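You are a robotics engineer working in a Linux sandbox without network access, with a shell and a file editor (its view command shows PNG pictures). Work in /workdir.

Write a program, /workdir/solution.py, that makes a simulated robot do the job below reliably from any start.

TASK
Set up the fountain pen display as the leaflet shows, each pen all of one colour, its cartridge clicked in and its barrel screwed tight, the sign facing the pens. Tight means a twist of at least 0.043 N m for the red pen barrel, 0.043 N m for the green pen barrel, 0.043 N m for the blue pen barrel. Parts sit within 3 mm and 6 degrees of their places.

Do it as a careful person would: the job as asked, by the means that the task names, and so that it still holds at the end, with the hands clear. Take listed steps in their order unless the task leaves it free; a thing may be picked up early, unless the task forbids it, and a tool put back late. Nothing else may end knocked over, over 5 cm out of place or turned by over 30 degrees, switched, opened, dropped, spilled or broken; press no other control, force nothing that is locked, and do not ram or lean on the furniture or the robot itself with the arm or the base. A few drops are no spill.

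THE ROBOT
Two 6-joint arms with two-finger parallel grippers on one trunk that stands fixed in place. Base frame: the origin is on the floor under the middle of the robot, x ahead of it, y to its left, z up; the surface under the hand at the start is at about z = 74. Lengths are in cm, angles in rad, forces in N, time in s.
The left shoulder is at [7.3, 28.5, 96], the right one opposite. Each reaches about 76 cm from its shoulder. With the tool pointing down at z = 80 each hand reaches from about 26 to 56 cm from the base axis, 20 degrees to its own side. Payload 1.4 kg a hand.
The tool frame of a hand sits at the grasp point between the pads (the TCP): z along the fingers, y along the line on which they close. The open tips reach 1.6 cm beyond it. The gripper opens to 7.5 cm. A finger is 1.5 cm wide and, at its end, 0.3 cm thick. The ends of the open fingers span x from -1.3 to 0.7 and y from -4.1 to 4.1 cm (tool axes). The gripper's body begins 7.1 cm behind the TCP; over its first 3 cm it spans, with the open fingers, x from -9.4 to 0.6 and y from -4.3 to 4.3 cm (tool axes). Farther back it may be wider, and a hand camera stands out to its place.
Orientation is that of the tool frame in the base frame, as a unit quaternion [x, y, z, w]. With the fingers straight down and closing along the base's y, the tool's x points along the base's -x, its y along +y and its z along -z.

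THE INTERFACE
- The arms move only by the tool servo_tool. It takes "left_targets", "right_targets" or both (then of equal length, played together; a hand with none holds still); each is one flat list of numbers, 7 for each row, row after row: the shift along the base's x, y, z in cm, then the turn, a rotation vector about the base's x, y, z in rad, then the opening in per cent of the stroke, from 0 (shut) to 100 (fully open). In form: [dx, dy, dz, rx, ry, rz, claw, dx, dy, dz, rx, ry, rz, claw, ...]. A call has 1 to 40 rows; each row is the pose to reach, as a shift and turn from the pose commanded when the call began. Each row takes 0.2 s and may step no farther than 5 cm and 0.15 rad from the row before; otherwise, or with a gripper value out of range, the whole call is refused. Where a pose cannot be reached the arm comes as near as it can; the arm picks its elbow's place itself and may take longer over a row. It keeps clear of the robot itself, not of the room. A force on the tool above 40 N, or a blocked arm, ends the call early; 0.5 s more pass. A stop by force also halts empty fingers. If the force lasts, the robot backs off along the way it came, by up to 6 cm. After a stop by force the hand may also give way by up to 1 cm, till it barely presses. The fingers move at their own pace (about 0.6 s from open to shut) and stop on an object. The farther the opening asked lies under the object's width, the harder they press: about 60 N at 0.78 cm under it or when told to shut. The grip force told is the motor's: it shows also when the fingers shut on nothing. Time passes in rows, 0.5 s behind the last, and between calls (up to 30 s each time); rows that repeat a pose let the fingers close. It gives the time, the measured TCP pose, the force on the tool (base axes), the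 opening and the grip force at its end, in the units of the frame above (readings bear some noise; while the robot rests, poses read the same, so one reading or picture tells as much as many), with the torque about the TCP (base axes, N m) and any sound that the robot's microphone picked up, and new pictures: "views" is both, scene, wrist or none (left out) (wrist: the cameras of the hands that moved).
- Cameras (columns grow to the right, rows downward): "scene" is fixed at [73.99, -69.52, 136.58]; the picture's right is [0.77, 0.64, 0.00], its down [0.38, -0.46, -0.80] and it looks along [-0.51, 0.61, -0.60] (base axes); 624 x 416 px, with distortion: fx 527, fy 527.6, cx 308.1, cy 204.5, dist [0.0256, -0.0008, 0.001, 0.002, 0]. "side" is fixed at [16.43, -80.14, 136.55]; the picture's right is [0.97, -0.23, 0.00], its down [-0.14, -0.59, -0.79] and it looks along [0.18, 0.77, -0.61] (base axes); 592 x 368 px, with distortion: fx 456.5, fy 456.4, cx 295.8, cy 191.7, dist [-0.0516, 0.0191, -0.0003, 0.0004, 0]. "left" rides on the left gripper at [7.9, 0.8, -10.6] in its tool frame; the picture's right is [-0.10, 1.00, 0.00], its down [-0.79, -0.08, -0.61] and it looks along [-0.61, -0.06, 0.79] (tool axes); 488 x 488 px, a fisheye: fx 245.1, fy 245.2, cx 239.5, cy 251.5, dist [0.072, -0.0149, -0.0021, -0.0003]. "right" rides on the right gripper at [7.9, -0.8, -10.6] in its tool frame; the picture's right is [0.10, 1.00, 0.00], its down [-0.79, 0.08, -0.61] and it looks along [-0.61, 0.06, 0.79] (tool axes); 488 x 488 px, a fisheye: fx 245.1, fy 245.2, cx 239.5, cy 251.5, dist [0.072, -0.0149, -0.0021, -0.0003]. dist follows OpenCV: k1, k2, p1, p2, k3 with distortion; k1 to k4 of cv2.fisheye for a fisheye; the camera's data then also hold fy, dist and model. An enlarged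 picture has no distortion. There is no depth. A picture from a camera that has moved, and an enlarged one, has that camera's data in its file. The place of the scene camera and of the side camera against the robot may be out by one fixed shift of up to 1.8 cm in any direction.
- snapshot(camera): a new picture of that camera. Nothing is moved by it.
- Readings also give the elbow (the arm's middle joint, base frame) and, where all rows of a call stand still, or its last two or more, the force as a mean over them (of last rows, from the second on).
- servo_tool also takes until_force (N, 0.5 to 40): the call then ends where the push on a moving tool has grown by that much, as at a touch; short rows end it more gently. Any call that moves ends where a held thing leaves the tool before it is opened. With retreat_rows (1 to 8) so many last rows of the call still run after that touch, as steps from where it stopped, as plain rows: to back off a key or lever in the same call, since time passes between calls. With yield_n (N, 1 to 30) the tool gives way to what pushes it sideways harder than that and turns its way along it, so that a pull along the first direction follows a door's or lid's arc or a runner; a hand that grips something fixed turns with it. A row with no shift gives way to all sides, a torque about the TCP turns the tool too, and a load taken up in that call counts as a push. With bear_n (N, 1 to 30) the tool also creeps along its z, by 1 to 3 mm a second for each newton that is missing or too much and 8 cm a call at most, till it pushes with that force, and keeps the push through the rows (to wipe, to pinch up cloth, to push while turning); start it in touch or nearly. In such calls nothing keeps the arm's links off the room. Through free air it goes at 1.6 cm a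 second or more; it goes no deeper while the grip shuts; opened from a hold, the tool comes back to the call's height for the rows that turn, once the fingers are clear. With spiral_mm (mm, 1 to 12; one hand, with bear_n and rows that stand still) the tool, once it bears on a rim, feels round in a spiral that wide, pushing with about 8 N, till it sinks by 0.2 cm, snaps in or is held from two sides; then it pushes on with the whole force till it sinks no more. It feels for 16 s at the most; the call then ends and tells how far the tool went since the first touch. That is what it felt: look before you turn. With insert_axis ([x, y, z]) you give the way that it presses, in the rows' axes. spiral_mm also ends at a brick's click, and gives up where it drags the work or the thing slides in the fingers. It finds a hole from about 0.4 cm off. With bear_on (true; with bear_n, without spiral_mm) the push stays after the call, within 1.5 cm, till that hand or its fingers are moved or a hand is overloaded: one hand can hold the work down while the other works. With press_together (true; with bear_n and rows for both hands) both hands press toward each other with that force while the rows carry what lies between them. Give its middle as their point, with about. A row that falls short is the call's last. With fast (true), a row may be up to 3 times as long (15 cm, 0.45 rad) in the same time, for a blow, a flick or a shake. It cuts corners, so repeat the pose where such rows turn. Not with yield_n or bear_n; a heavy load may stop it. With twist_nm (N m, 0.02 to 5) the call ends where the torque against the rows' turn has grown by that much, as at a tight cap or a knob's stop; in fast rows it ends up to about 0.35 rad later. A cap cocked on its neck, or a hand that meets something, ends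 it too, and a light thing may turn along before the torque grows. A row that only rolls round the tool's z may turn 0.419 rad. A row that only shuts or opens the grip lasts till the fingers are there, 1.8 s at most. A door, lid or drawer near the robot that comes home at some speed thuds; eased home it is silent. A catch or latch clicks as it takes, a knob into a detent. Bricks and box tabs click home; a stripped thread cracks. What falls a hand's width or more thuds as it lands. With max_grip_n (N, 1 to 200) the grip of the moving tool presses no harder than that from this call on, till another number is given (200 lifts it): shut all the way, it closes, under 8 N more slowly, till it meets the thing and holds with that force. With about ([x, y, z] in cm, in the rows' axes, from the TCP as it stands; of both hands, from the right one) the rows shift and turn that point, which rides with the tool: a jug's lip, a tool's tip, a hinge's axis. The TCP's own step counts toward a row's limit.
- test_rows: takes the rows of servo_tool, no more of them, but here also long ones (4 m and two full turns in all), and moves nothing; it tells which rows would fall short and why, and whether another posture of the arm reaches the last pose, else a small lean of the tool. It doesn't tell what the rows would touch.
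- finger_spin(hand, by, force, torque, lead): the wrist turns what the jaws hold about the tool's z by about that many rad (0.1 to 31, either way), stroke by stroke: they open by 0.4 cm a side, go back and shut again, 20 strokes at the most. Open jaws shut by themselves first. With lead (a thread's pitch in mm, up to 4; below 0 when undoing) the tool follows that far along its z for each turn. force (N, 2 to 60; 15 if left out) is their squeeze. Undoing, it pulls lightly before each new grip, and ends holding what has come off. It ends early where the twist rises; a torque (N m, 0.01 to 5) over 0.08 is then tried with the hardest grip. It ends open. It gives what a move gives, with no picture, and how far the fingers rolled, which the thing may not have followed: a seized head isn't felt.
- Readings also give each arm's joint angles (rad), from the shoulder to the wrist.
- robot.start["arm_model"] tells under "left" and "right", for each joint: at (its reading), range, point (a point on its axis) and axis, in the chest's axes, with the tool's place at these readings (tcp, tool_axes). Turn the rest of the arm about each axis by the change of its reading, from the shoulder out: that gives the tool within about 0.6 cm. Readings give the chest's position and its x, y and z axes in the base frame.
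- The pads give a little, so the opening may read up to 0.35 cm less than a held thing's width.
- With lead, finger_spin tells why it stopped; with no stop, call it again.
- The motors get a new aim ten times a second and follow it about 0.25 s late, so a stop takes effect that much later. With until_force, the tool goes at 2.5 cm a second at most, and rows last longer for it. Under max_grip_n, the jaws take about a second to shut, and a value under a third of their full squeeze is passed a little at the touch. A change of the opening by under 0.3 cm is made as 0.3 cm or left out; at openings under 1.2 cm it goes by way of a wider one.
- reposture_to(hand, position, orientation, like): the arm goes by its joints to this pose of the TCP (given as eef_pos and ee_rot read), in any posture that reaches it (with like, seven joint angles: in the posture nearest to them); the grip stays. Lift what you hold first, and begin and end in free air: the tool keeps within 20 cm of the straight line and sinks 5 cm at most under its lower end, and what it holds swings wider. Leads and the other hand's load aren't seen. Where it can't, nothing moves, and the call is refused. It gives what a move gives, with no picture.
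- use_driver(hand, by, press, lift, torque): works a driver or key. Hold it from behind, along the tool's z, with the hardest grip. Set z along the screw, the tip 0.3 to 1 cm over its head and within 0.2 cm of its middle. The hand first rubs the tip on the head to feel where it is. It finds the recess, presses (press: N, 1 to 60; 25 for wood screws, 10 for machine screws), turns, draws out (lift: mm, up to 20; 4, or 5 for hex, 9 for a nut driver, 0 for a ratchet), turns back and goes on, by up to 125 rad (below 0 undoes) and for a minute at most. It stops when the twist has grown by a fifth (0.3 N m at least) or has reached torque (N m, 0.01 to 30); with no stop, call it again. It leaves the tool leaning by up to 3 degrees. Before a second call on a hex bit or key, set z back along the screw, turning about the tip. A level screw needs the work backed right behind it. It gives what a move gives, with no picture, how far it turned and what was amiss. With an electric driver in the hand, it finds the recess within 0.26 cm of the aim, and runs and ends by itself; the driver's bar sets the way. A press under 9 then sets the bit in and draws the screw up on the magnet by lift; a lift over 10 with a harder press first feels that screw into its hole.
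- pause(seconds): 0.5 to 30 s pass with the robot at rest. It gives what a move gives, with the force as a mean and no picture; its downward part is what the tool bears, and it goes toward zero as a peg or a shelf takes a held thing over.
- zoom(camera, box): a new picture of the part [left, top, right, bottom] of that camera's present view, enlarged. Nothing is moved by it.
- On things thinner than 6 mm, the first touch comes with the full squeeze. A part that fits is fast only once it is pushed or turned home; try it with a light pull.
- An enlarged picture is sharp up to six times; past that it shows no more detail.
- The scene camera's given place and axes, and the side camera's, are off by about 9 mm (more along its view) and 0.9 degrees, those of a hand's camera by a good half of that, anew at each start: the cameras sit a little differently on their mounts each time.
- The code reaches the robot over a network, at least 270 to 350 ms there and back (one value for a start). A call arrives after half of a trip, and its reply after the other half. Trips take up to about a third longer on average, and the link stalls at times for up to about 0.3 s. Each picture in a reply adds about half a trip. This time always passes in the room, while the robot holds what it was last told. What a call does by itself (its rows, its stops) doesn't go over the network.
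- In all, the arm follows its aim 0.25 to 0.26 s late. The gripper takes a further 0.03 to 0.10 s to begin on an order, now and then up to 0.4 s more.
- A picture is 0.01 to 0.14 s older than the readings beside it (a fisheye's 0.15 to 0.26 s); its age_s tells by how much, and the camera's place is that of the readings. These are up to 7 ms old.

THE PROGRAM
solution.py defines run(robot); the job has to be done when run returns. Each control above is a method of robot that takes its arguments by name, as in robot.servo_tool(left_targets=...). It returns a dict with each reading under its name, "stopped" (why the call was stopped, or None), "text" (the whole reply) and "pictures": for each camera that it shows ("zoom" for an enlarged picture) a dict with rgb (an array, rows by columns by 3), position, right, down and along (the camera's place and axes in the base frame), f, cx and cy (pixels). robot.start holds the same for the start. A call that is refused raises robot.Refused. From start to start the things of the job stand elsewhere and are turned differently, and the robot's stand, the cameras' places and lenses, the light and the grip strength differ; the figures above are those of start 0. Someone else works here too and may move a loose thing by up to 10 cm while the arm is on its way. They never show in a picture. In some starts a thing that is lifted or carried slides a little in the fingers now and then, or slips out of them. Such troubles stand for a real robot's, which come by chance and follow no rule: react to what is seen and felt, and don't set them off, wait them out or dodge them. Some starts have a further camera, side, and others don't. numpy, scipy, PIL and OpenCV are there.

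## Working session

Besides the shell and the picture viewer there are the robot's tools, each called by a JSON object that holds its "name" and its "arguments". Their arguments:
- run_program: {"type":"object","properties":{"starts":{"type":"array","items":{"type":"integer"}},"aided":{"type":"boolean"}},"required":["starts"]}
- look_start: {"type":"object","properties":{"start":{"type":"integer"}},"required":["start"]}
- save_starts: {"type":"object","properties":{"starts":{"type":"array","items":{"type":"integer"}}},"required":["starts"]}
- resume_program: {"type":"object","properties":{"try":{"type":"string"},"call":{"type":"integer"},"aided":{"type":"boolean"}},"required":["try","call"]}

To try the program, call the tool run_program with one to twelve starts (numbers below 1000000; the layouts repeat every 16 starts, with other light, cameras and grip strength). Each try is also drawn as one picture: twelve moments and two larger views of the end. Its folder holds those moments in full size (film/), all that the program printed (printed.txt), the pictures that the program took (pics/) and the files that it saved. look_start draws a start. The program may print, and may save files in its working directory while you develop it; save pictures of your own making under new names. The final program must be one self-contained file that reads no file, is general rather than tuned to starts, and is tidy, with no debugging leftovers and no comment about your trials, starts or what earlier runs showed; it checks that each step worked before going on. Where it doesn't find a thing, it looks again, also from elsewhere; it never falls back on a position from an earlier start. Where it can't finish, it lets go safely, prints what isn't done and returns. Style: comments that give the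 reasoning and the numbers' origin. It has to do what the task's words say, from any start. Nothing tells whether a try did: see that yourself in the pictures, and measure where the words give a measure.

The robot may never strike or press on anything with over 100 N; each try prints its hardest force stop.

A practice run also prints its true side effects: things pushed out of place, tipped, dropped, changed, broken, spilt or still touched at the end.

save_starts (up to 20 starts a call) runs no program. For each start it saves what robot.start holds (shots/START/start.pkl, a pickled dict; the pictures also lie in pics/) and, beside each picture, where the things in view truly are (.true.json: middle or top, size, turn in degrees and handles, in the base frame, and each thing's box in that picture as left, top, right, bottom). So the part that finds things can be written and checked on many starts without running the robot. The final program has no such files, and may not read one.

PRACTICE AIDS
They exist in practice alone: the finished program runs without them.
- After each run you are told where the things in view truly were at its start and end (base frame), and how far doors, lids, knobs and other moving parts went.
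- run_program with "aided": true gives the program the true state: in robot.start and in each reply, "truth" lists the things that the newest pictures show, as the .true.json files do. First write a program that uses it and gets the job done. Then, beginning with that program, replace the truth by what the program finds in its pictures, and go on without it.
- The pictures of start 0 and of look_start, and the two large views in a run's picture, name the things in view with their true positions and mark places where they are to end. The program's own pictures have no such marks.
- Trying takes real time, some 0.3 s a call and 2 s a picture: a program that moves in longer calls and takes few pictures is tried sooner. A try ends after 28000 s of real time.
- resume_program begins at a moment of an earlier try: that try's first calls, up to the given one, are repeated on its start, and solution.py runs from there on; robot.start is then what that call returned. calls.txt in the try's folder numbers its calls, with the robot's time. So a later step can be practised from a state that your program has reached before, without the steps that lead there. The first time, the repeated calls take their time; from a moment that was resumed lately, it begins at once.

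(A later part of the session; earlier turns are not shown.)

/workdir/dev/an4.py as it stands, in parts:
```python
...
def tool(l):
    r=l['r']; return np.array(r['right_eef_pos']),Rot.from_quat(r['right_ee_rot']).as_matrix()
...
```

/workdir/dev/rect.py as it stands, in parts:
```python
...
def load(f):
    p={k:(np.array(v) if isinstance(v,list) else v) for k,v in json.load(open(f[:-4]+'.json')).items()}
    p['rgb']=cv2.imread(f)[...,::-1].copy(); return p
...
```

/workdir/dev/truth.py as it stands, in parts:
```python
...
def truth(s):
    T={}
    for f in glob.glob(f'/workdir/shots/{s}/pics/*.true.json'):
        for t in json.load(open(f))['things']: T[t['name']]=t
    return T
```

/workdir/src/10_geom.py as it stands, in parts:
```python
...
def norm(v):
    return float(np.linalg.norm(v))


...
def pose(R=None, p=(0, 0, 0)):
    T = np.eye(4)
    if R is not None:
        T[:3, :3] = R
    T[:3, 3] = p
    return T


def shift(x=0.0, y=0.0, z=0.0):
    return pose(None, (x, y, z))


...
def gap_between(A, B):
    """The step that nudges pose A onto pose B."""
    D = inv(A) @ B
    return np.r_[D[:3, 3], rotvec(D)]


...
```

```bash
cd /workdir && cat dev/lib.py dev/st0.py dev/kin.py dev/base.py dev/truth.py dev/mont.py; cat shots/0/pics/*scene.true.json | head -120; ls shots/0/pics
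```

```text
import glob,json,pickle,sys,os
for f in sorted(glob.glob('/workdir/src/[0-8]*.py')): exec(compile(open(f).read(),f,'exec'))
np.set_printoptions(precision=2,suppress=True,linewidth=170)
def loadpic(f):
    p={k:(np.array(v) if isinstance(v,list) else v) for k,v in json.load(open(f[:-4]+'.json')).items()}
    p['rgb']=cv2.imread(f)[...,::-1].copy(); return p
def draw(view,fits,sc=1.0,gamma=0.75):
    im=(255*(view.rgb/255)**gamma).astype(np.uint8)
    im[view.hidden>0]=im[view.hidden>0]*0.8+np.array([30,0,30])
    im=cv2.resize(im,None,fx=sc,fy=sc,interpolation=cv2.INTER_CUBIC)
    for f in fits:
        if not hasattr(f,'debug'): continue
        uv,n,off,good,miss,e=f.debug
        for u,g in zip(view.pixels(apply(f.T,e[:,:3])),good):
            cv2.circle(im,tuple(int(round(x)) for x in (u+.5)*sc-.5),1,(0,255,255) if g else (255,0,255),-1)
    return im
def sheet(ims,cols,out='/workdir/dev/a.png'):
    h=max(i.shape[0] for i in ims); w=max(i.shape[1] for i in ims); rows=(len(ims)+cols-1)//cols
    M=np.zeros((rows*h,cols*w,3),np.uint8)
    for k,i in enumerate(ims): M[k//cols*h:k//cols*h+i.shape[0],k%cols*w:k%cols*w+i.shape[1]]=i
    cv2.imwrite(out,M[...,::-1])
def truth(s):
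    T={}
    for f in glob.glob(f'/workdir/shots/{s}/pics/*.true.json'):
        for t in json.load(open(f))['things']: T[t['name']]=t
    return T
exec(open('/workdir/dev/lib.py').read())
sys.path.insert(0,'dev'); from kin import Kin
DOT={'red':(-.3,.6,.5),'green':(.9,0.1,.1),'blue':(.75,.45,-.5)}
def stand(eye):
    E=[polygon_edge(rectangle(0,0,0,12.5,5),ANY,0.6,0.6),polygon_edge(rectangle(-3.4,3.6,0,7.05,.23),LIGHTER,0.6),polygon_edge(rectangle(8.85,-1.2,0,2.05,2.05),ANY,0.4,.6)]
    for x,c in zip((-9.2,-3.4,2.4),DOT):
        E+=[polygon_edge(ring_points(x,-2,0,.75,6,math.pi/6),LIGHTER,.18),circle_edge((x,-4,0.01),.5,unit(DOT[c]),12,.5)]
    return np.vstack(E)
def fingers(gap):
    out=[]
    for s in(-1,1):
        g=gap/2
        out.append(np.array([[x,s*(g+y),z] for x,y,z in [(.62,0,1.6),(-.5,0,1.6),(.62,.3,1.6),(-.5,.3,1.6),(.62,.8,-.6),(-2.7,.8,-.6),(-2.7,0,-.6),(.62,2.3,-3.2),(-5.5,2.3,-3.2),(-5.5,0,-3.2),(.62,0,-6),(.62,2.3,-6)]]))
        out.append(box_corners((-9.5,s*g,-4.4),(.62,s*(g+2.3),-7)))
    out.append(box_corners((-9.5,-4.4,-5.5),(.62,4.4,-9)))
    return out
import numpy as np, pickle
from scipy.spatial.transform import Rotation as Rot
def rot(v): return Rot.from_rotvec(v).as_matrix()
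class Kin:
    def __init__(s,start,side):
        m=start['arm_model'][side]; j=[0,1,3,4,5,6]
        C=np.array(start['chest axes']).T; c=np.array(start['chest position'])
        s.q0=np.array(m['at'])[j]; s.lim=np.array(m['range'])[j]
        s.pt=np.array(m['point'])[j]@C.T+c; s.ax=np.array(m['axis'])[j]@C.T
        s.ax/=np.linalg.norm(s.ax,axis=1)[:,None]
        s.p0=C@np.array(m['tcp'])+c; s.R0=Rot.from_matrix(C@np.array(m['tool_axes']).T).as_matrix()
    def fk(s,q,full=False):
        R=np.eye(3); t=np.zeros(3); P=[];A=[]
        for i in range(6):
            P.append(R@s.pt[i]+t); A.append(R@s.ax[i])
            Ri=rot(s.ax[i]*(q[i]-s.q0[i])); t=R@(s.pt[i]-Ri@s.pt[i])+t; R=R@Ri
        p=R@s.p0+t; Rt=R@s.R0
        return (p,Rt,np.array(P),np.array(A)) if full else (p,Rt)
    def ik(s,p,R,q=None,it=60):
        q=s.q0.copy() if q is None else q.copy()
        for _ in range(it):
            pp,RR,P,A=s.fk(q,True)
            e=np.r_[p-pp,20*Rot.from_matrix(R@RR.T).as_rotvec()]
            if np.abs(e).max()<1e-3: break
            J=np.vstack([np.cross(A,pp-P).T,20*A.T])
            d=np.linalg.solve(J.T@J+1*np.eye(6),J.T@e); d*=min(1,0.4/np.abs(d).max())
            q=np.clip(q+d,s.lim[:,0],s.lim[:,1])
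        return q,np.abs(e).max()
if __name__=='__main__':
    np.set_printoptions(precision=3,suppress=True,linewidth=150)
    for n in (0,1,5):
      st=pickle.load(open(f'shots/{n}/start.pkl','rb'))
      for side in ('left','right'):
        k=Kin(st,side)
        q=np.array([0,0,np.pi/2,0,np.pi/2,0]); p,R,P,A=k.fk(q,True)
        print(side,p,'\n',R,'\n',np.c_[P,A]) if n==0 else print(side,p)
    D=np.diag([-1.,1,-1])
    k=Kin(st,'right')
    for z in (75,80,85,90,95,100,105):
        print(z,[ (x,round(k.ik(np.array([x,-30,z]),D)[1],1)) for x in range(10,75,4) if k.ik(np.array([x,-30,z]),D)[1]<0.01][::1][0], [x for x in range(10,75,1) if k.ik(np.array([x,-30,z]),D)[1]<0.01][-1])
import numpy as np, pickle, time
from scipy.spatial.transform import Rotation as Rot
np.set_printoptions(precision=2,suppress=True,linewidth=170)
def rot(v): return Rot.from_rotvec(v).as_matrix()
def rv(R): return Rot.from_matrix(R).as_rotvec()
DOWN=np.diag([-1.,1,-1])
def ori(az=0,tilt=0,roll=0):
    az,tilt,roll=np.radians([az,tilt,roll])
    return rot([0,0,az])@rot([0,-tilt,0])@DOWN@rot([0,0,roll])
LOG=[]
class A:
    def __init__(s,robot,side):
        s.r=robot; s.side=side; s.take(robot.start); s.cp=s.p.copy(); s.cR=s.R.copy(); s.open=100
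    def take(s,r):
        s.last=r
        s.p=np.array(r[s.side+'_eef_pos']); s.R=Rot.from_quat(r[s.side+'_ee_rot']).as_matrix()
        s.q=np.array(r[s.side+'_joint angles'])[[0,1,3,4,5,6]]; s.f=np.array(r[s.side+'_wrist_force']); s.gap=r[s.side+'_finger_gap']
    def step(s,d,w=(0,0,0),opening=None,hold=0,v=3.,wv=0.12,**kw):
        if opening is not None: s.open=opening
        d=np.array(d,float); w=np.array(w,float)
        n=int(max(1,np.ceil(np.linalg.norm(d)/v),np.ceil(np.linalg.norm(w)/wv)))
        rows=[np.r_[d*min(1,k/n),w*min(1,k/n),s.open] for k in range(1,n+1+hold)]
        r=s.r.servo_tool(**{s.side+'_targets':[float(x) for x in np.ravel(rows)]},**kw)
        s.cp=s.cp+d; s.cR=rot(w)@s.cR; s.take(r)
        LOG.append(dict(side=s.side,cp=s.cp,cR=s.cR,r={k:v for k,v in r.items() if k!='pictures'}))
        return r
    def cmd(s,p,R,**kw): return s.step(np.array(p)-s.cp,rv(R@s.cR.T),**kw)
    def show(s,t=''):
        print(t,s.side,'p',s.p,'err',s.p-s.cp,'rot',np.degrees(rv(s.R@s.cR.T)),'F',s.f,'gap',s.gap,s.last.get('stopped') or '')
def proj(pic,X):
    X=np.atleast_2d(X)-pic['position']; c=np.c_[X@pic['right'],X@pic['down'],X@pic['along']]
    if pic.get('model')=='fisheye':
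        r=np.hypot(c[:,0],c[:,1]); t=np.arctan2(r,c[:,2]); k=pic['dist']
        td=t*(1+k[0]*t**2+k[1]*t**4+k[2]*t**6+k[3]*t**8); u=c[:,:2]*(td/np.maximum(r,1e-9))[:,None]
    else:
        u=c[:,:2]/c[:,2:]
        if 'dist' in pic:
            k=pic['dist']; r2=(u**2).sum(1); x,y=u.T
            u=np.c_[x*(1+k[0]*r2+k[1]*r2**2)+2*k[2]*x*y+k[3]*(r2+2*x*x), y*(1+k[0]*r2+k[1]*r2**2)+k[2]*(r2+2*y*y)+2*k[3]*x*y]
    return u*[pic['f'],pic.get('fy',pic['f'])]+[pic['cx'],pic['cy']]
def zoom(robot,cam,box):
    r=robot.zoom(camera=cam,box=[int(b) for b in box]); p=r['pictures']['zoom']

    return p
import json,glob,numpy as np
def truth(s):
    T={}
    for f in glob.glob(f'/workdir/shots/{s}/pics/*.true.json'):
        for t in json.load(open(f))['things']: T[t['name']]=t
    return T
import sys,cv2,numpy as np
out=sys.argv[1]; cols=int(sys.argv[2]); fs=sys.argv[3:]
sc=1.0
if fs[0].startswith('x'): sc=float(fs[0][1:]); fs=fs[1:]
ims=[cv2.imread(f) for f in fs]
if sc!=1: ims=[cv2.resize(i,None,fx=sc,fy=sc,interpolation=cv2.INTER_AREA if sc<1 else cv2.INTER_CUBIC) for i in ims]
h=max(i.shape[0] for i in ims); w=max(i.shape[1] for i in ims)
rows=(len(ims)+cols-1)//cols
M=np.zeros((rows*h,cols*w,3),np.uint8)
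for k,(i,f) in enumerate(zip(ims,fs)):
    cv2.putText(i,f.split('/')[-1][:-4],(3,12),0,0.45,(0,255,255),1)
    M[k//cols*h:k//cols*h+i.shape[0],k%cols*w:k%cols*w+i.shape[1]]=i
cv2.imwrite(out,M)
{"time_s": 0.0, "things": [{"name": "wooden pen stand", "centre": [44.3, -6.9, 76.0], "size": [25.0, 10.0, 4.0], "yaw": 69.0, "tilt": 0, "foot_top_z": [74.0, 78.0], "box": [329, 203, 490, 304]}, {"name": "red nib unit", "centre": [27.9, 26.2, 74.7], "size": [1.6, 1.6, 5.8], "yaw": 131.0, "tilt": 89, "foot_top_z": [73.9, 75.6], "box": [410, 142, 436, 149]}, {"name": "green nib unit", "centre": [21.9, -2.6, 74.7], "size": [1.6, 1.6, 5.8], "yaw": -111.0, "tilt": 89, "foot_top_z": [73.9, 75.6], "box": [311, 183, 328, 201]}, {"name": "blue nib unit", "centre": [50.8, 26.6, 74.7], "size": [1.6, 1.6, 5.8], "yaw": -18.0, "tilt": 89, "foot_top_z": [73.9, 75.6], "box": [513, 178, 534, 190]}, {"name": "header sign", "centre": [43.5, 25.0, 80.6], "size": [14.0, 0.4, 7.5], "yaw": -101.0, "tilt": 3, "foot_top_z": [76.8, 84.3], "box": [467, 122, 519, 173]}, {"name": "square ink bottle", "centre": [30.3, -7.1, 76.8], "size": [4.0, 4.0, 5.6], "yaw": -156.0, "tilt": 0, "foot_top_z": [74.0, 79.6], "box": [328, 196, 354, 233]}, {"name": "red ink cartridge", "centre": [29.9, -40.4, 76.9], "size": [0.7, 0.7, 3.8], "yaw": -88.0, "tilt": 0, "foot_top_z": [75.0, 78.8], "box": [193, 312, 201, 329]}, {"name": "red pen barrel", "centre": [35.7, -35.0, 80.2], "size": [1.6, 1.6, 8.4], "yaw": -88.0, "tilt": 0, "foot_top_z": [76.0, 84.4], "box": [246, 282, 260, 330]}, {"name": "green ink cartridge", "centre": [29.6, -30.0, 76.9], "size": [0.7, 0.7, 3.8], "yaw": -88.0, "tilt": 0, "foot_top_z": [75.0, 78.8], "box": [245, 270, 250, 285]}, {"name": "green pen barrel", "centre": [35.6, -29.8, 80.2], "size": [1.6, 1.6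, 8.4], "yaw": -88.0, "tilt": 0, "foot_top_z": [76.0, 84.4], "box": [272, 261, 284, 308]}, {"name": "blue ink cartridge", "centre": [29.7, -35.2, 76.9], "size": [0.7, 0.7, 3.8], "yaw": -88.0, "tilt": 0, "foot_top_z": [75.0, 78.8], "box": [220, 291, 227, 306]}, {"name": "blue pen barrel", "centre": [35.9, -40.2, 80.2], "size": [1.6, 1.6, 8.4], "yaw": -88.0, "tilt": 0, "foot_top_z": [76.0, 84.4], "box": [218, 305, 234, 354]}, {"name": "barrel holder", "centre": [32.7, -35.1, 75.8], "size": [17.0, 12.0, 3.6], "yaw": -88.0, "tilt": 0, "foot_top_z": [74.0, 77.6], "box": [165, 266, 308, 385]}, {"name": "nib holder", "centre": [39.9, 25.7, 75.9], "size": [17.0, 12.0, 3.8], "yaw": -101.0, "tilt": 0, "foot_top_z": [74.0, 77.8], "box": [423, 129, 524, 196]}, {"name": "fountain pen leaflet", "centre": [68.9, -10.6, 87.3], "size": [42.0, 19.3, 26.5], "yaw": -87.0, "tilt": 0, "foot_top_z": [74.0, 100.5], "box": [418, 178, 633, 420]}]}000_left.json
000_left.png
000_left.true.json
000_right.json
000_right.png
000_right.true.json
000_scene.json
000_scene.png
000_scene.true.json
000_side.json
000_side.png
000_side.true.json
```

View /workdir/start0/pics/000_scene.png

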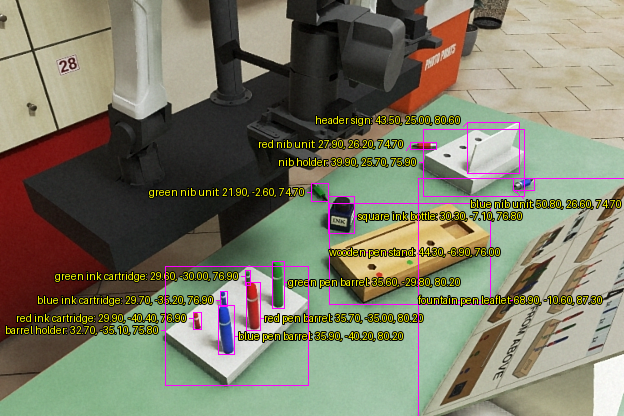

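View /workdir/dev/m_scene0.png

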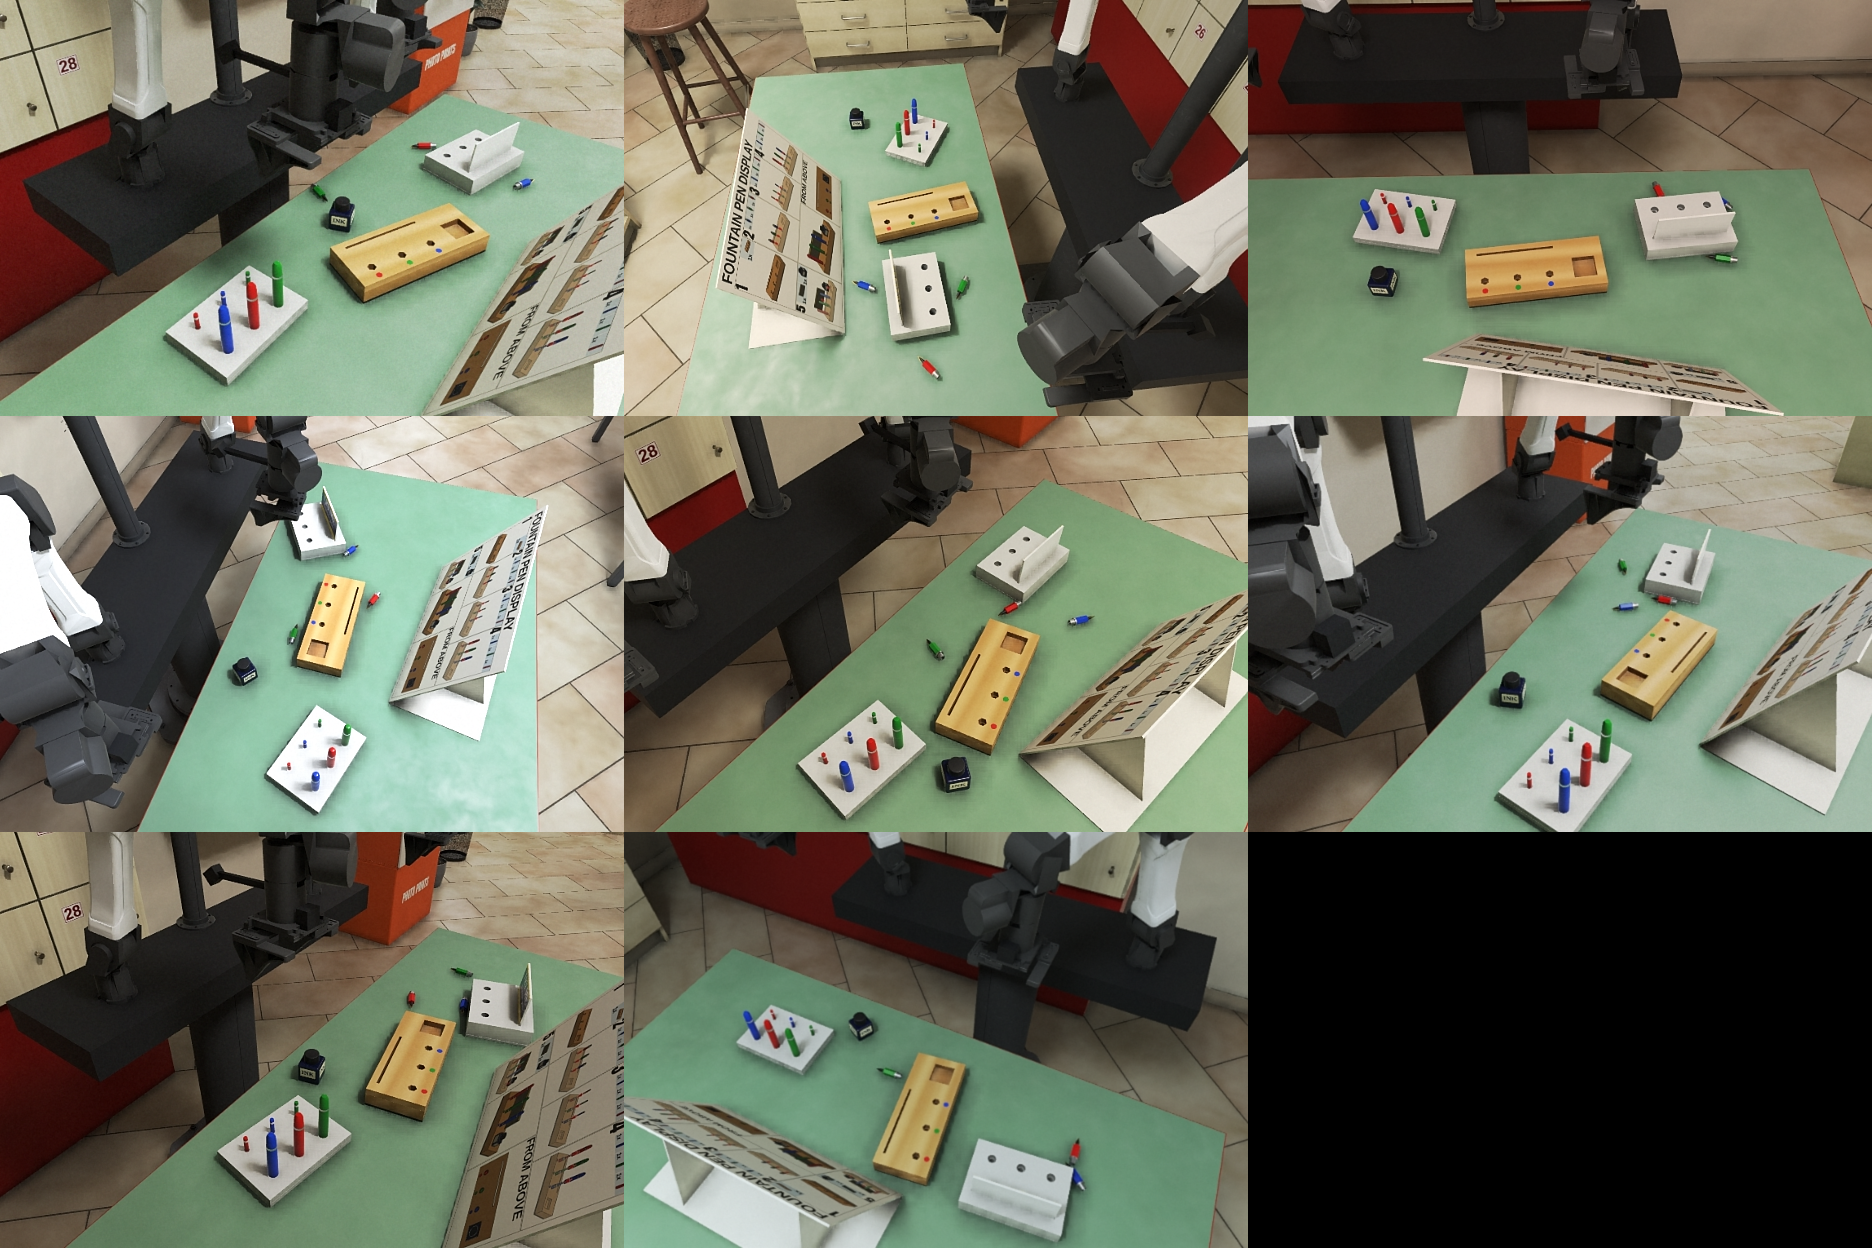

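View /workdir/dev/m_scene1.png

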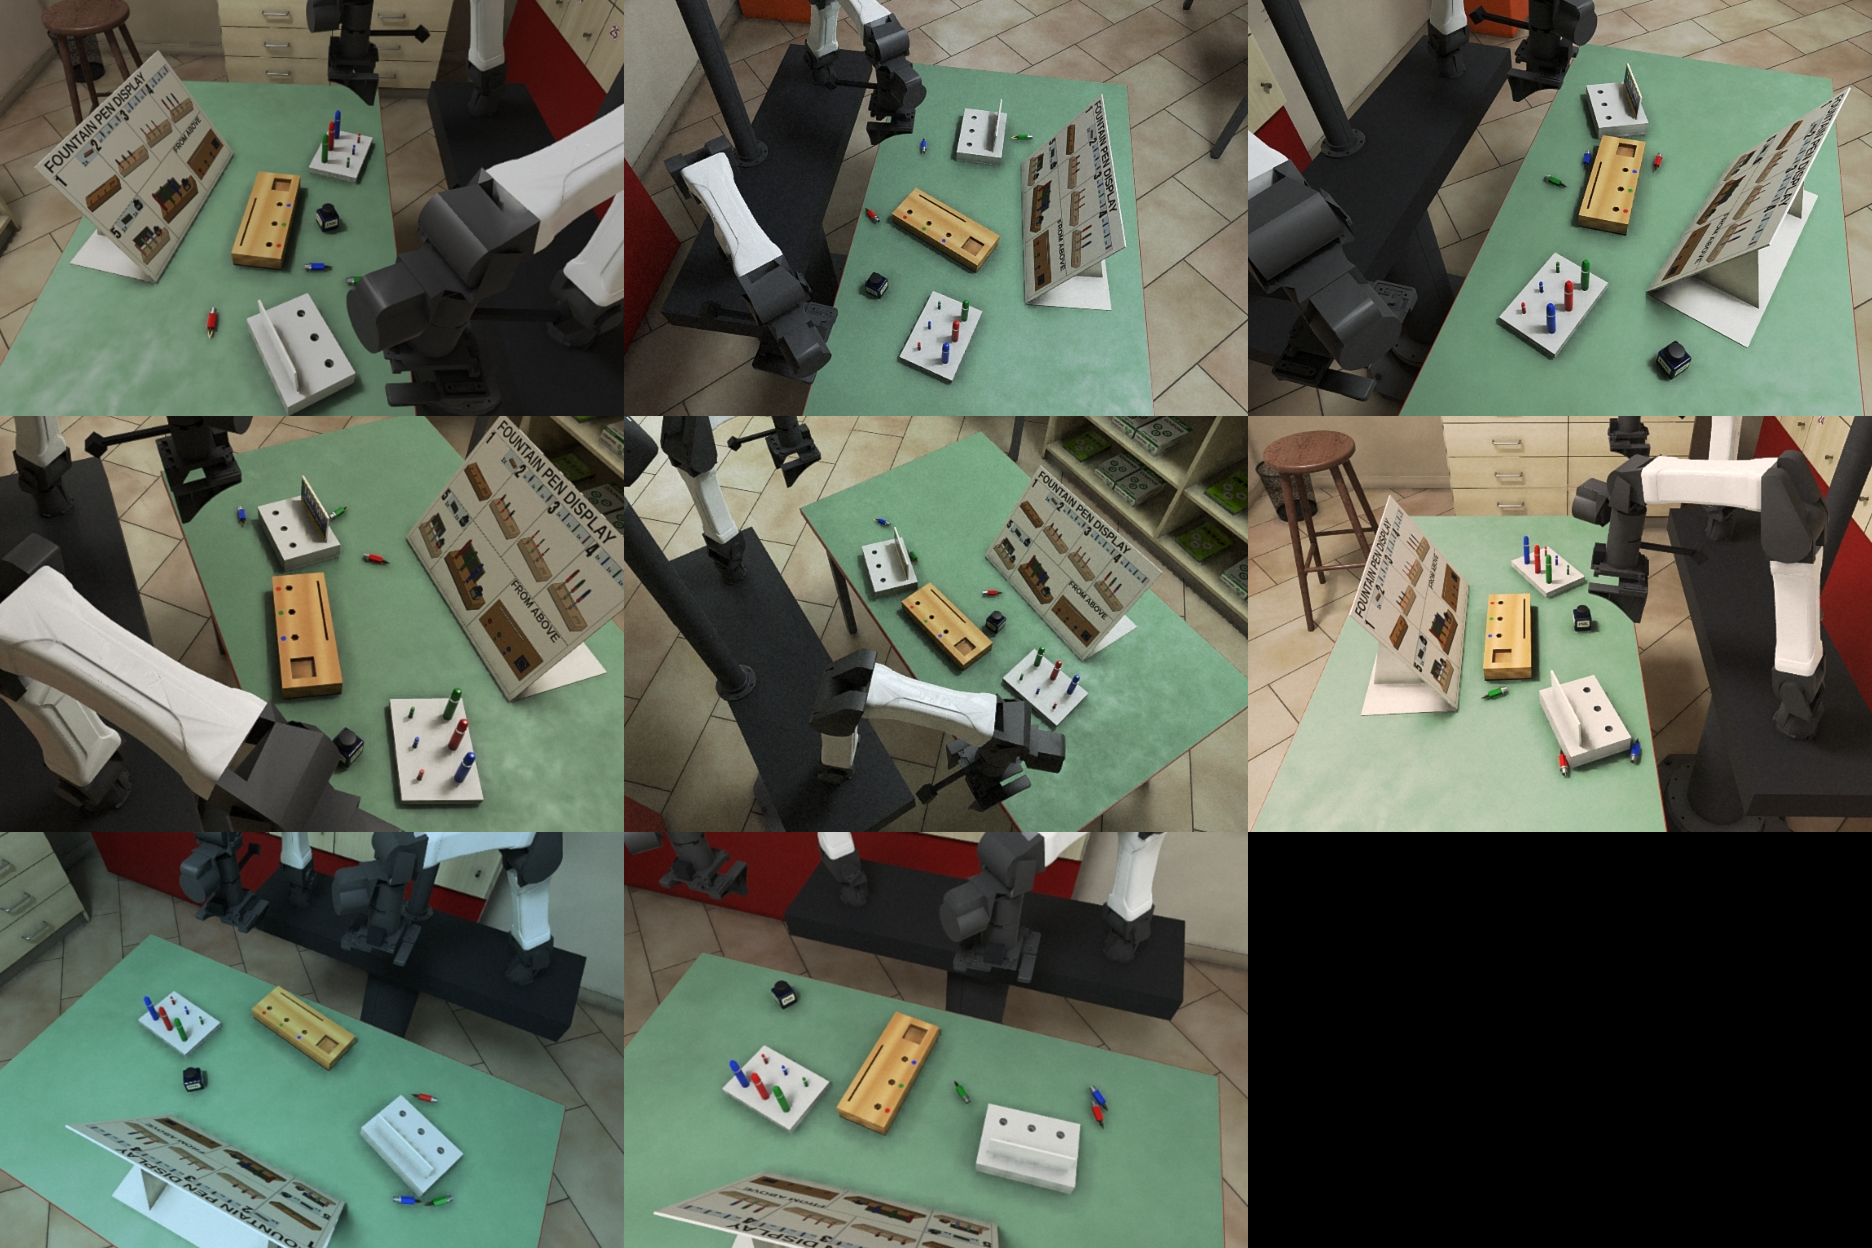

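```bash
cd /workdir && python3 - <<'E'
import sys; sys.path.insert(0,'dev')
from truth import truth
import numpy as np
for s in range(16):
    T=truth(s)
    def f(n):
        t=T.get(n)
        return '   -   ' if t is None else '(%.0f,%.0f|%4.0f)'%(t['centre'][0],t['centre'][1],t['yaw'])
    print(s,'st',f('wooden pen stand'),'nh',f('nib holder'),'bh',f('barrel holder'),'R',f('red nib unit'),'G',f('green nib unit'),'B',f('blue nib unit'),'bot',f('square ink bottle'),'lf',f('fountain pen leaflet'))
E
ls runs/*/pics | head -120; python3 -c "
import pickle,numpy as np
s=pickle.load(open('shots/0/start.pkl','rb'));print(s['arm_model']);print(s['text'][:3000])"
```

```text
0 st (44,-7|  69) nh (40,26|-101) bh (33,-35| -88) R (28,26| 131) G (22,-3|-111) B (51,27| -18) bot (30,-7|-156) lf (69,-11| -87)
1 st (48,-2|-171) nh (52,19| -86) bh (47,-29|-119) R (51,34|-141) G (42,18| -32) B (64,15|-118) bot (64,-38|  -3) lf    -   
2 st (58,11|  96) nh (49,40| -85) bh (46,-14|-101) R (40,37| -75) G (56,46| 168) B (42,49| 130) bot (60,-16| 174) lf    -   
3 st (46,-5| -90) nh (35,24| -61) bh (51,-36|-109) R (54,5| 160) G (38,-9|   2) B (46,20| -29) bot (31,-23|-129) lf    -   
4 st (54,-2| 103) nh (42,28| -93) bh (45,-26| -97) R (46,16| 162) G (40,-1|  71) B (59,23| 149) bot (59,-20| -41) lf    -   
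5 st (51,-1| -99) nh (45,30| -85) bh (47,-31| -98) R (44,19|  95) G (32,27|-146) B (38,13| 129) bot (31,-21| 110) lf    -   
6 st (54,-4| 101) nh (62,21| -72) bh (47,-33|-100) R (44,16|-155) G (48,34|  88) B (54,20|-165) bot (40,-17|-165) lf    -   
7 st (56,2|-171) nh (62,24| -83) bh (52,-33| -90) R (50,31|  94) G (50,-9|-176) B (54,32| 140) bot (43,-20| -27) lf    -   
8 st (56,-0| -96) nh (47,31| -61) bh (40,-24|-106) R (64,26|   3) G (36,15|  95) B (44,12|  93) bot (43,-0|  24) lf    -   
9 st (45,-8| -27) nh (51,24| -91) bh (48,-35|-106) R (26,-6|  48) G (62,27|  99) B (36,20|   8) bot (32,-26| -20) lf    -   
10 st (50,14|  92) nh (45,39| -66) bh (46,-18|-109) R (58,24| 177) G (38,12|-105) B (42,20|-172) bot (68,-23|-130) lf    -   
11 st (42,-9|-105) nh (50,16| -90) bh (53,-37|-111) R (63,4|-133) G (62,20| -68) B (41,26| 172) bot (40,-32|-153) lf    -   
12 st (47,-8| -83) nh (44,17|-106) bh (58,-35| -79) R (65,-5|-121) G (53,18|  -3) B (52,35|  30) bot (59,-14|-165) lf    -   
13 st (58,-4|  93) nh (41,21| -69) bh (49,-29| -55) R (45,30|-173) G (60,13| -65) B (32,27| 165) bot (41,-9|  96) lf    -   
14 st (38,-12|  78) nh (54,22|-112) bh (52,-40| -99) R (42,21|-169) G (62,31|-138) B (65,26|  24) bot (63,-27|  41) lf    -   
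15 st (43,-9| 173) nh (51,21| -87) bh (52,-29|-104) R (40,32| -63) G (42,6| 134) B (36,32| -50) bot (31,-38| 146) lf    -   
runs/002_start11/pics:
000_left.json
000_left.png
000_right.json
000_right.png
000_scene.json
000_scene.png
000_side.json
000_side.png
001_zoom.json
001_zoom.png
002_zoom.json
002_zoom.png
003_zoom.json
003_zoom.png
004_zoom.json
004_zoom.png
005_zoom.json
005_zoom.png
006_zoom.json
006_zoom.png
007_zoom.json
007_zoom.png
008_zoom.json
008_zoom.png
009_zoom.json
009_zoom.png

runs/003_start0/pics:
000_left.json
000_left.png
000_right.json
000_right.png
000_scene.json
000_scene.png
000_side.json
000_side.png
005_right.json
005_right.png
005_scene.json
005_scene.png
006_zoom.json
006_zoom.png
007_zoom.json
007_zoom.png
008_zoom.json
008_zoom.png
009_zoom.json
009_zoom.png
010_zoom.json
010_zoom.png
011_zoom.json
011_zoom.png
071_zoom.json
071_zoom.png
072_zoom.json
072_zoom.png
075_zoom.json
075_zoom.png

runs/004_start11/pics:
000_left.json
000_left.png
000_right.json
000_right.png
000_scene.json
000_scene.png
000_side.json
000_side.png
005_zoom.json
005_zoom.png
008_zoom.json
008_zoom.png
023_zoom.json
023_zoom.png
025_zoom.json
025_zoom.png
030_zoom.json
030_zoom.png
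035_zoom.json
035_zoom.png
039_zoom.json
039_zoom.png
040_zoom.json
040_zoom.png
054_zoom.json
054_zoom.png
055_zoom.json
055_zoom.png

runs/005_start11/pics:
000_left.json
000_left.png
000_right.json
000_right.png
000_scene.json
000_scene.png
000_side.json
000_side.png
007_zoom.json
007_zoom.png
032_zoom.json
032_zoom.png
043_zoom.json
043_zoom.png

runs/006_start0/pics:
000_left.json
000_left.png
000_right.json
000_right.png
000_scene.json
000_scene.png
000_side.json
000_side.png
004_zoom.json
004_zoom.png
005_zoom.json
005_zoom.png
007_zoom.json
{'left': {'at': [0.83165, 0.42883, 0.0, 1.22452, 1.47742, 1.5769, 0.82694], 'range': [[-2.58309, 3.01942], [-1.53589, 2.05949], [0.0, 0.0], [0.03491, 3.05433], [-1.53589, 1.53589], [0.03491, 3.10669], [-2.05949, 2.05949]], 'point': [[6.0, 30.0, -4.09], [7.35, 28.52, 0.0], [7.35, 28.52, 0.0], [14.74, 20.41, 24.01], [31.52, 2.0, 27.97], [34.24, -0.98, 20.62], [31.62, 1.93, 17.04]], 'axis': [[0.0, 0.0, -1.0], [0.739, 0.6737, 0.0], [0.0, 0.0, 0.0], [0.739, 0.6737, 0.0], [0.739, 0.6737, 0.0], [0.6737, -0.739, 0.011], [-0.012, 0.0039, 0.9999]], 'slides': [False, False, False, False, False, False, False], 'tcp': [27.38, 1.9, 3.89], 'tool_axes': [[-0.9999, 0.0045, -0.012], [0.0046, 1.0, -0.0039], [0.012, -0.0039, -0.9999]]}, 'right': {'at': [0.20787, 0.12619, 0.0, 1.72159, 1.28352, 1.56294, 0.20665], 'range': [[-2.58309, 3.01942], [-1.53589, 2.05949], [0.0, 0.0], [0.03491, 3.05433], [-1.53589, 1.53589], [0.03491, 3.10669], [-2.05949, 2.05949]], 'point': [[6.0, -30.0, -4.09], [7.96, -29.58, 0.0], [7.96, -29.58, 0.0], [11.21, -28.9, 26.19], [35.87, -23.7, 25.26], [39.81, -22.87, 17.9], [35.97, -23.65, 14.33]], 'axis': [[0.0, 0.0, 1.0], [-0.2063, 0.9785, 0.0], [0.0, 0.0, 0.0], [-0.2063, 0.9785, 0.0], [-0.2063, 0.9785, 0.0], [-0.9784, -0.2063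, -0.0102], [0.0084, 0.0099, -0.9999]], 'slides': [False, False, False, False, False, False, False], 'tcp': [31.68, -23.53, 1.2], 'tool_axes': [[-1.0, -0.0011, -0.0084], [-0.0012, 1.0, 0.0098], [0.0084, 0.0099, -0.9999]]}}
time_s: 0.0
left_eef_pos: [27.37, 1.89, 99.89]
left_ee_rot: [0.003, 1.0, -0.002, 0.006]
left_wrist_force: [0.8, -0.5, -0.3]
left_torque: [-0.03, 0.03, 0.01]
left_finger_gap: 7.49
left_grasp_force: 0.1
left_joint angles: [0.831, 0.429, 0.0, 1.225, 1.477, 1.578, 0.827]
left_elbow: [14.7, 20.4, 119.98]
right_eef_pos: [31.68, -23.53, 97.21]
right_ee_rot: [-0.001, 1.0, 0.005, 0.004]
right_wrist_force: [0.0, -0.7, -0.2]
right_torque: [0.03, 0.01, 0.01]
right_finger_gap: 7.49
right_grasp_force: 0.1
right_joint angles: [0.208, 0.126, 0.0, 1.721, 1.283, 1.562, 0.206]
right_elbow: [11.19, -28.9, 122.19]
chest position: [-0.01, 0.0, 96.0]
chest axes: [[1.0, -0.0002, 0.0], [0.0002, 1.0, 0.0], [0.0, 0.0, 1.0]]
```

```bash
mkdir -p /workdir/src && cd /workdir && cat > src/20_kin.py <<'E'


# ----------------------------------------------------------------------------------------------
# Kinematics. Joint angles are (yaw, shoulder, elbow, pitch, side, roll), the same way round for
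# both arms. Every function takes one set of angles or poses, or a stack of them.
# ----------------------------------------------------------------------------------------------


def spin(axis, angle):
    """Rotations about the x, y or z axis (0, 1, 2), as poses."""
    T = np.zeros(np.shape(angle) + (4, 4))
    i, j = (axis + 1) % 3, (axis + 2) % 3
    T[..., axis, axis] = T[..., 3, 3] = 1
    T[..., i, i] = T[..., j, j] = np.cos(angle)
    T[..., j, i] = np.sin(angle)
    T[..., i, j] = -T[..., j, i]
    return T


class Chain:
    """One arm's links, measured off the robot's own arm model."""

    JOINTS = [0, 1, 3, 4, 5, 6]  # the model's third joint is a dummy
    AXES = [2, 1, 1, 1, 0, 2]

    def __init__(self, start, side):
        model = start["arm_model"][side]
        at, ends, point, axis = (np.array(model[k], float)[self.JOINTS] for k in ("at", "range", "point", "axis"))
        self.sign = np.array([axis[0, 2], 1, 1, 1, axis[0, 2], axis[0, 2]])
        self.zero = np.array([0, 0, 0, 0, math.pi / 2, 0])
        self.low, self.high = np.sort((ends.T - self.zero) * self.sign, axis=0)
        q = (at - self.zero) * self.sign
        ahead = np.array([math.cos(q[0]), math.sin(q[0]), 0])
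        wrist = point[4] + axis[4] * np.dot(point[5] - point[4], axis[4])
        fore = point[3] - point[2]
        self.base = pose(Rotation.from_matrix(np.array(start["chest axes"]).T).as_matrix(),
                         start["chest position"]) @ shift(*point[0, :2], point[1, 2])
        self.bend = math.atan2(fore @ ahead, fore[2]) - q[1] - q[2]
        self.out, self.upper, self.fore = (point[1] - point[0]) @ ahead, norm(point[2] - point[1]), norm(fore)
        self.neck = norm(wrist - point[3])
        self.tool = np.array(model["tool_axes"]) @ (np.array(model["tcp"]) - wrist)
        self.links = [np.eye(4), shift(x=self.out), shift(z=self.upper),
                      shift(self.fore * math.sin(self.bend), 0, self.fore * math.cos(self.bend)),
                      shift(z=self.neck), np.eye(4)]

    def frames(self, q):
        """The pose of each joint, and last that of the tool."""
        q, T, out = np.asarray(q, float), self.base, []
        for k, (link, axis) in enumerate(zip(self.links, self.AXES)):
            T = T @ link @ spin(axis, q[..., k])
            out.append(T)
        return out + [T @ shift(*self.tool)]

    def fk(self, q):
        return self.frames(q)[-1]

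    def ik(self, T):
        """The angles (elbow up) for tool poses, and their least distance from a limit, in rad."""
        T = inv(self.base) @ T
        wrist = T[..., :3, 3] - T[..., :3, :3] @ self.tool
        yaw = np.arctan2(wrist[..., 1], wrist[..., 0])
        M = spin(2, -yaw) @ T
        side = -np.arcsin(np.clip(M[..., 1, 2], -1, 1))
        pitch = np.arctan2(M[..., 0, 2], M[..., 2, 2]) % (2 * math.pi)
        roll = np.arctan2(M[..., 1, 0], M[..., 1, 1])
        r = np.hypot(wrist[..., 0], wrist[..., 1]) - self.out - self.neck * np.sin(pitch)
        z = wrist[..., 2] - self.neck * np.cos(pitch)
        cosine = (r * r + z * z - self.upper ** 2 - self.fore ** 2) / (2 * self.upper * self.fore)
        fold = np.arccos(np.clip(cosine, -1, 1))
        shoulder = np.arctan2(r, z) - np.arctan2(self.fore * np.sin(fold), self.upper + self.fore * np.cos(fold))
        elbow = fold - self.bend
        q = np.stack([yaw, shoulder, elbow, pitch - shoulder - elbow, side, roll], -1)
        room = np.minimum(q - self.low, self.high - q).min(axis=-1)
        # A straight elbow is a limit too: near it the arm has no control along its length.
        return q, np.minimum(room, np.where(cosine > 1, 1 - cosine, 0.5 * fold) - 0.12)

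    def jacobian(self, q, point):
        """Motion of a point that rides on the tool (cm), and the tool's turn, for each joint."""
        frames = self.frames(q)
        axes = np.array([T[:3, axis] for T, axis in zip(frames, self.AXES)])
        return np.vstack([np.cross(axes, point - np.array([T[:3, 3] for T in frames[:6]])).T, axes.T])
E
cat > /tmp/t.py <<'E'
exec(open('/workdir/dev/lib.py').read())
np.set_printoptions(precision=4)
for s in (0,5,9):
  st=pickle.load(open(f'/workdir/shots/{s}/start.pkl','rb'))
  for side in('left','right'):
    c=Chain(st,side)
    T=pose(Rotation.from_quat(st[side+'_ee_rot']).as_matrix(),st[side+'_eef_pos'])
    q,m=c.ik(T); q0=(np.array(st['arm_model'][side]['at'])[c.JOINTS]-c.zero)*c.sign
    print(side,c.out,c.upper,c.fore,c.bend,c.neck,c.tool,c.base[:3,3],1000*(q-q0),gap_between(c.fk(q),T))
print(c.low,c.high)
print(json.load(open('/workdir/shots/0/pics/000_right.json')))
E
python3 /tmp/t.py
```

```text
left 2.0032222829303823 26.398187437776862 25.222571240854887 -0.24020817716794163 7.393935101608073 [ 4.3952  0.0031 16.6346] [ 5.996  29.9988 96.    ] [-0.1517 -0.0156 -0.0456 -0.1724 -0.0407  0.9722] [ 0. -0.  0. -0.  0. -0.]
right 2.0044845356396577 26.399640149062638 25.219446861499556 -0.24009900583719057 7.400689239579581 [ 4.4008 -0.0024 16.6237] [  5.984  -30.0012  96.    ] [ 0.0706  0.74   -1.1656  0.8358 -0.2883 -0.8691] [ 0.  0. -0.  0.  0. -0.]
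left 1.9942147739875993 26.407101317638027 25.22623436028453 -0.24019644961298514 7.402191532608809 [ 4.3946  0.002  16.6263] [ 6.016  30.0088 96.    ] [-1.6246 -0.5616  1.1157 -0.6507 -1.0811 -1.3777] [-0. -0.  0.  0. -0.  0.]
right 2.0014219057049405 26.40069317271802 25.22275758120036 -0.2403012503039479 7.399866470799232 [ 4.4025 -0.0016 16.6277] [  6.004  -29.9912  96.    ] [ 0.152   0.5791 -0.8946  0.8856  0.3935  1.307 ] [ 0. -0.  0.  0. -0.  0.]
left 2.002113815465582 26.399638255097358 25.2249360752411 -0.24020691673732064 7.401460799594817 [ 4.4026 -0.0016 16.6297] [ 6.016  29.9788 96.    ] [-0.1212  0.1552  0.2948  0.444   0.8091 -0.7658] [ 0. -0.  0.  0.  0.  0.]
right 2.003918335417061 26.39528177534765 25.218600278365972 -0.24050478583672352 7.405934179624378 [ 4.4025  0.0066 16.6249] [  6.004  -30.0212  96.    ] [-0.3842 -0.9958  0.8831 -0.5966 -0.6313  0.3526] [-0.  0.  0. -0.  0.  0.]
[-2.5831 -1.5359  0.0349 -1.5359 -1.5359 -2.0595] [3.0194 2.0595 3.0543 1.5359 1.5359 2.0595]
{'position': [23.62, -24.48, 107.8], 'right': [-0.0984, 0.9951, 0.0104], 'down': [0.7823, 0.0709, 0.6188], 'along': [0.615, 0.069, -0.7854], 'f': 245.1, 'cx': 239.5, 'cy': 251.5, 'fy': 245.2, 'dist': [0.072, -0.0149, -0.0021, -0.0003], 'model': 'fisheye', 'age_s': 0.184}
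```

```bash
cd /workdir && cat runs/002_start11/calls.txt | head -20; python3 dev/mont.py dev/a.png 3 runs/002_start11/pics/00[1-9]_zoom.png
```

```text
1 0.2 s zoom
2 0.8 s zoom
3 1.3 s zoom
4 1.9 s zoom
5 2.5 s zoom
6 3.0 s zoom
7 3.6 s zoom
8 4.2 s zoom
9 4.8 s zoom
```

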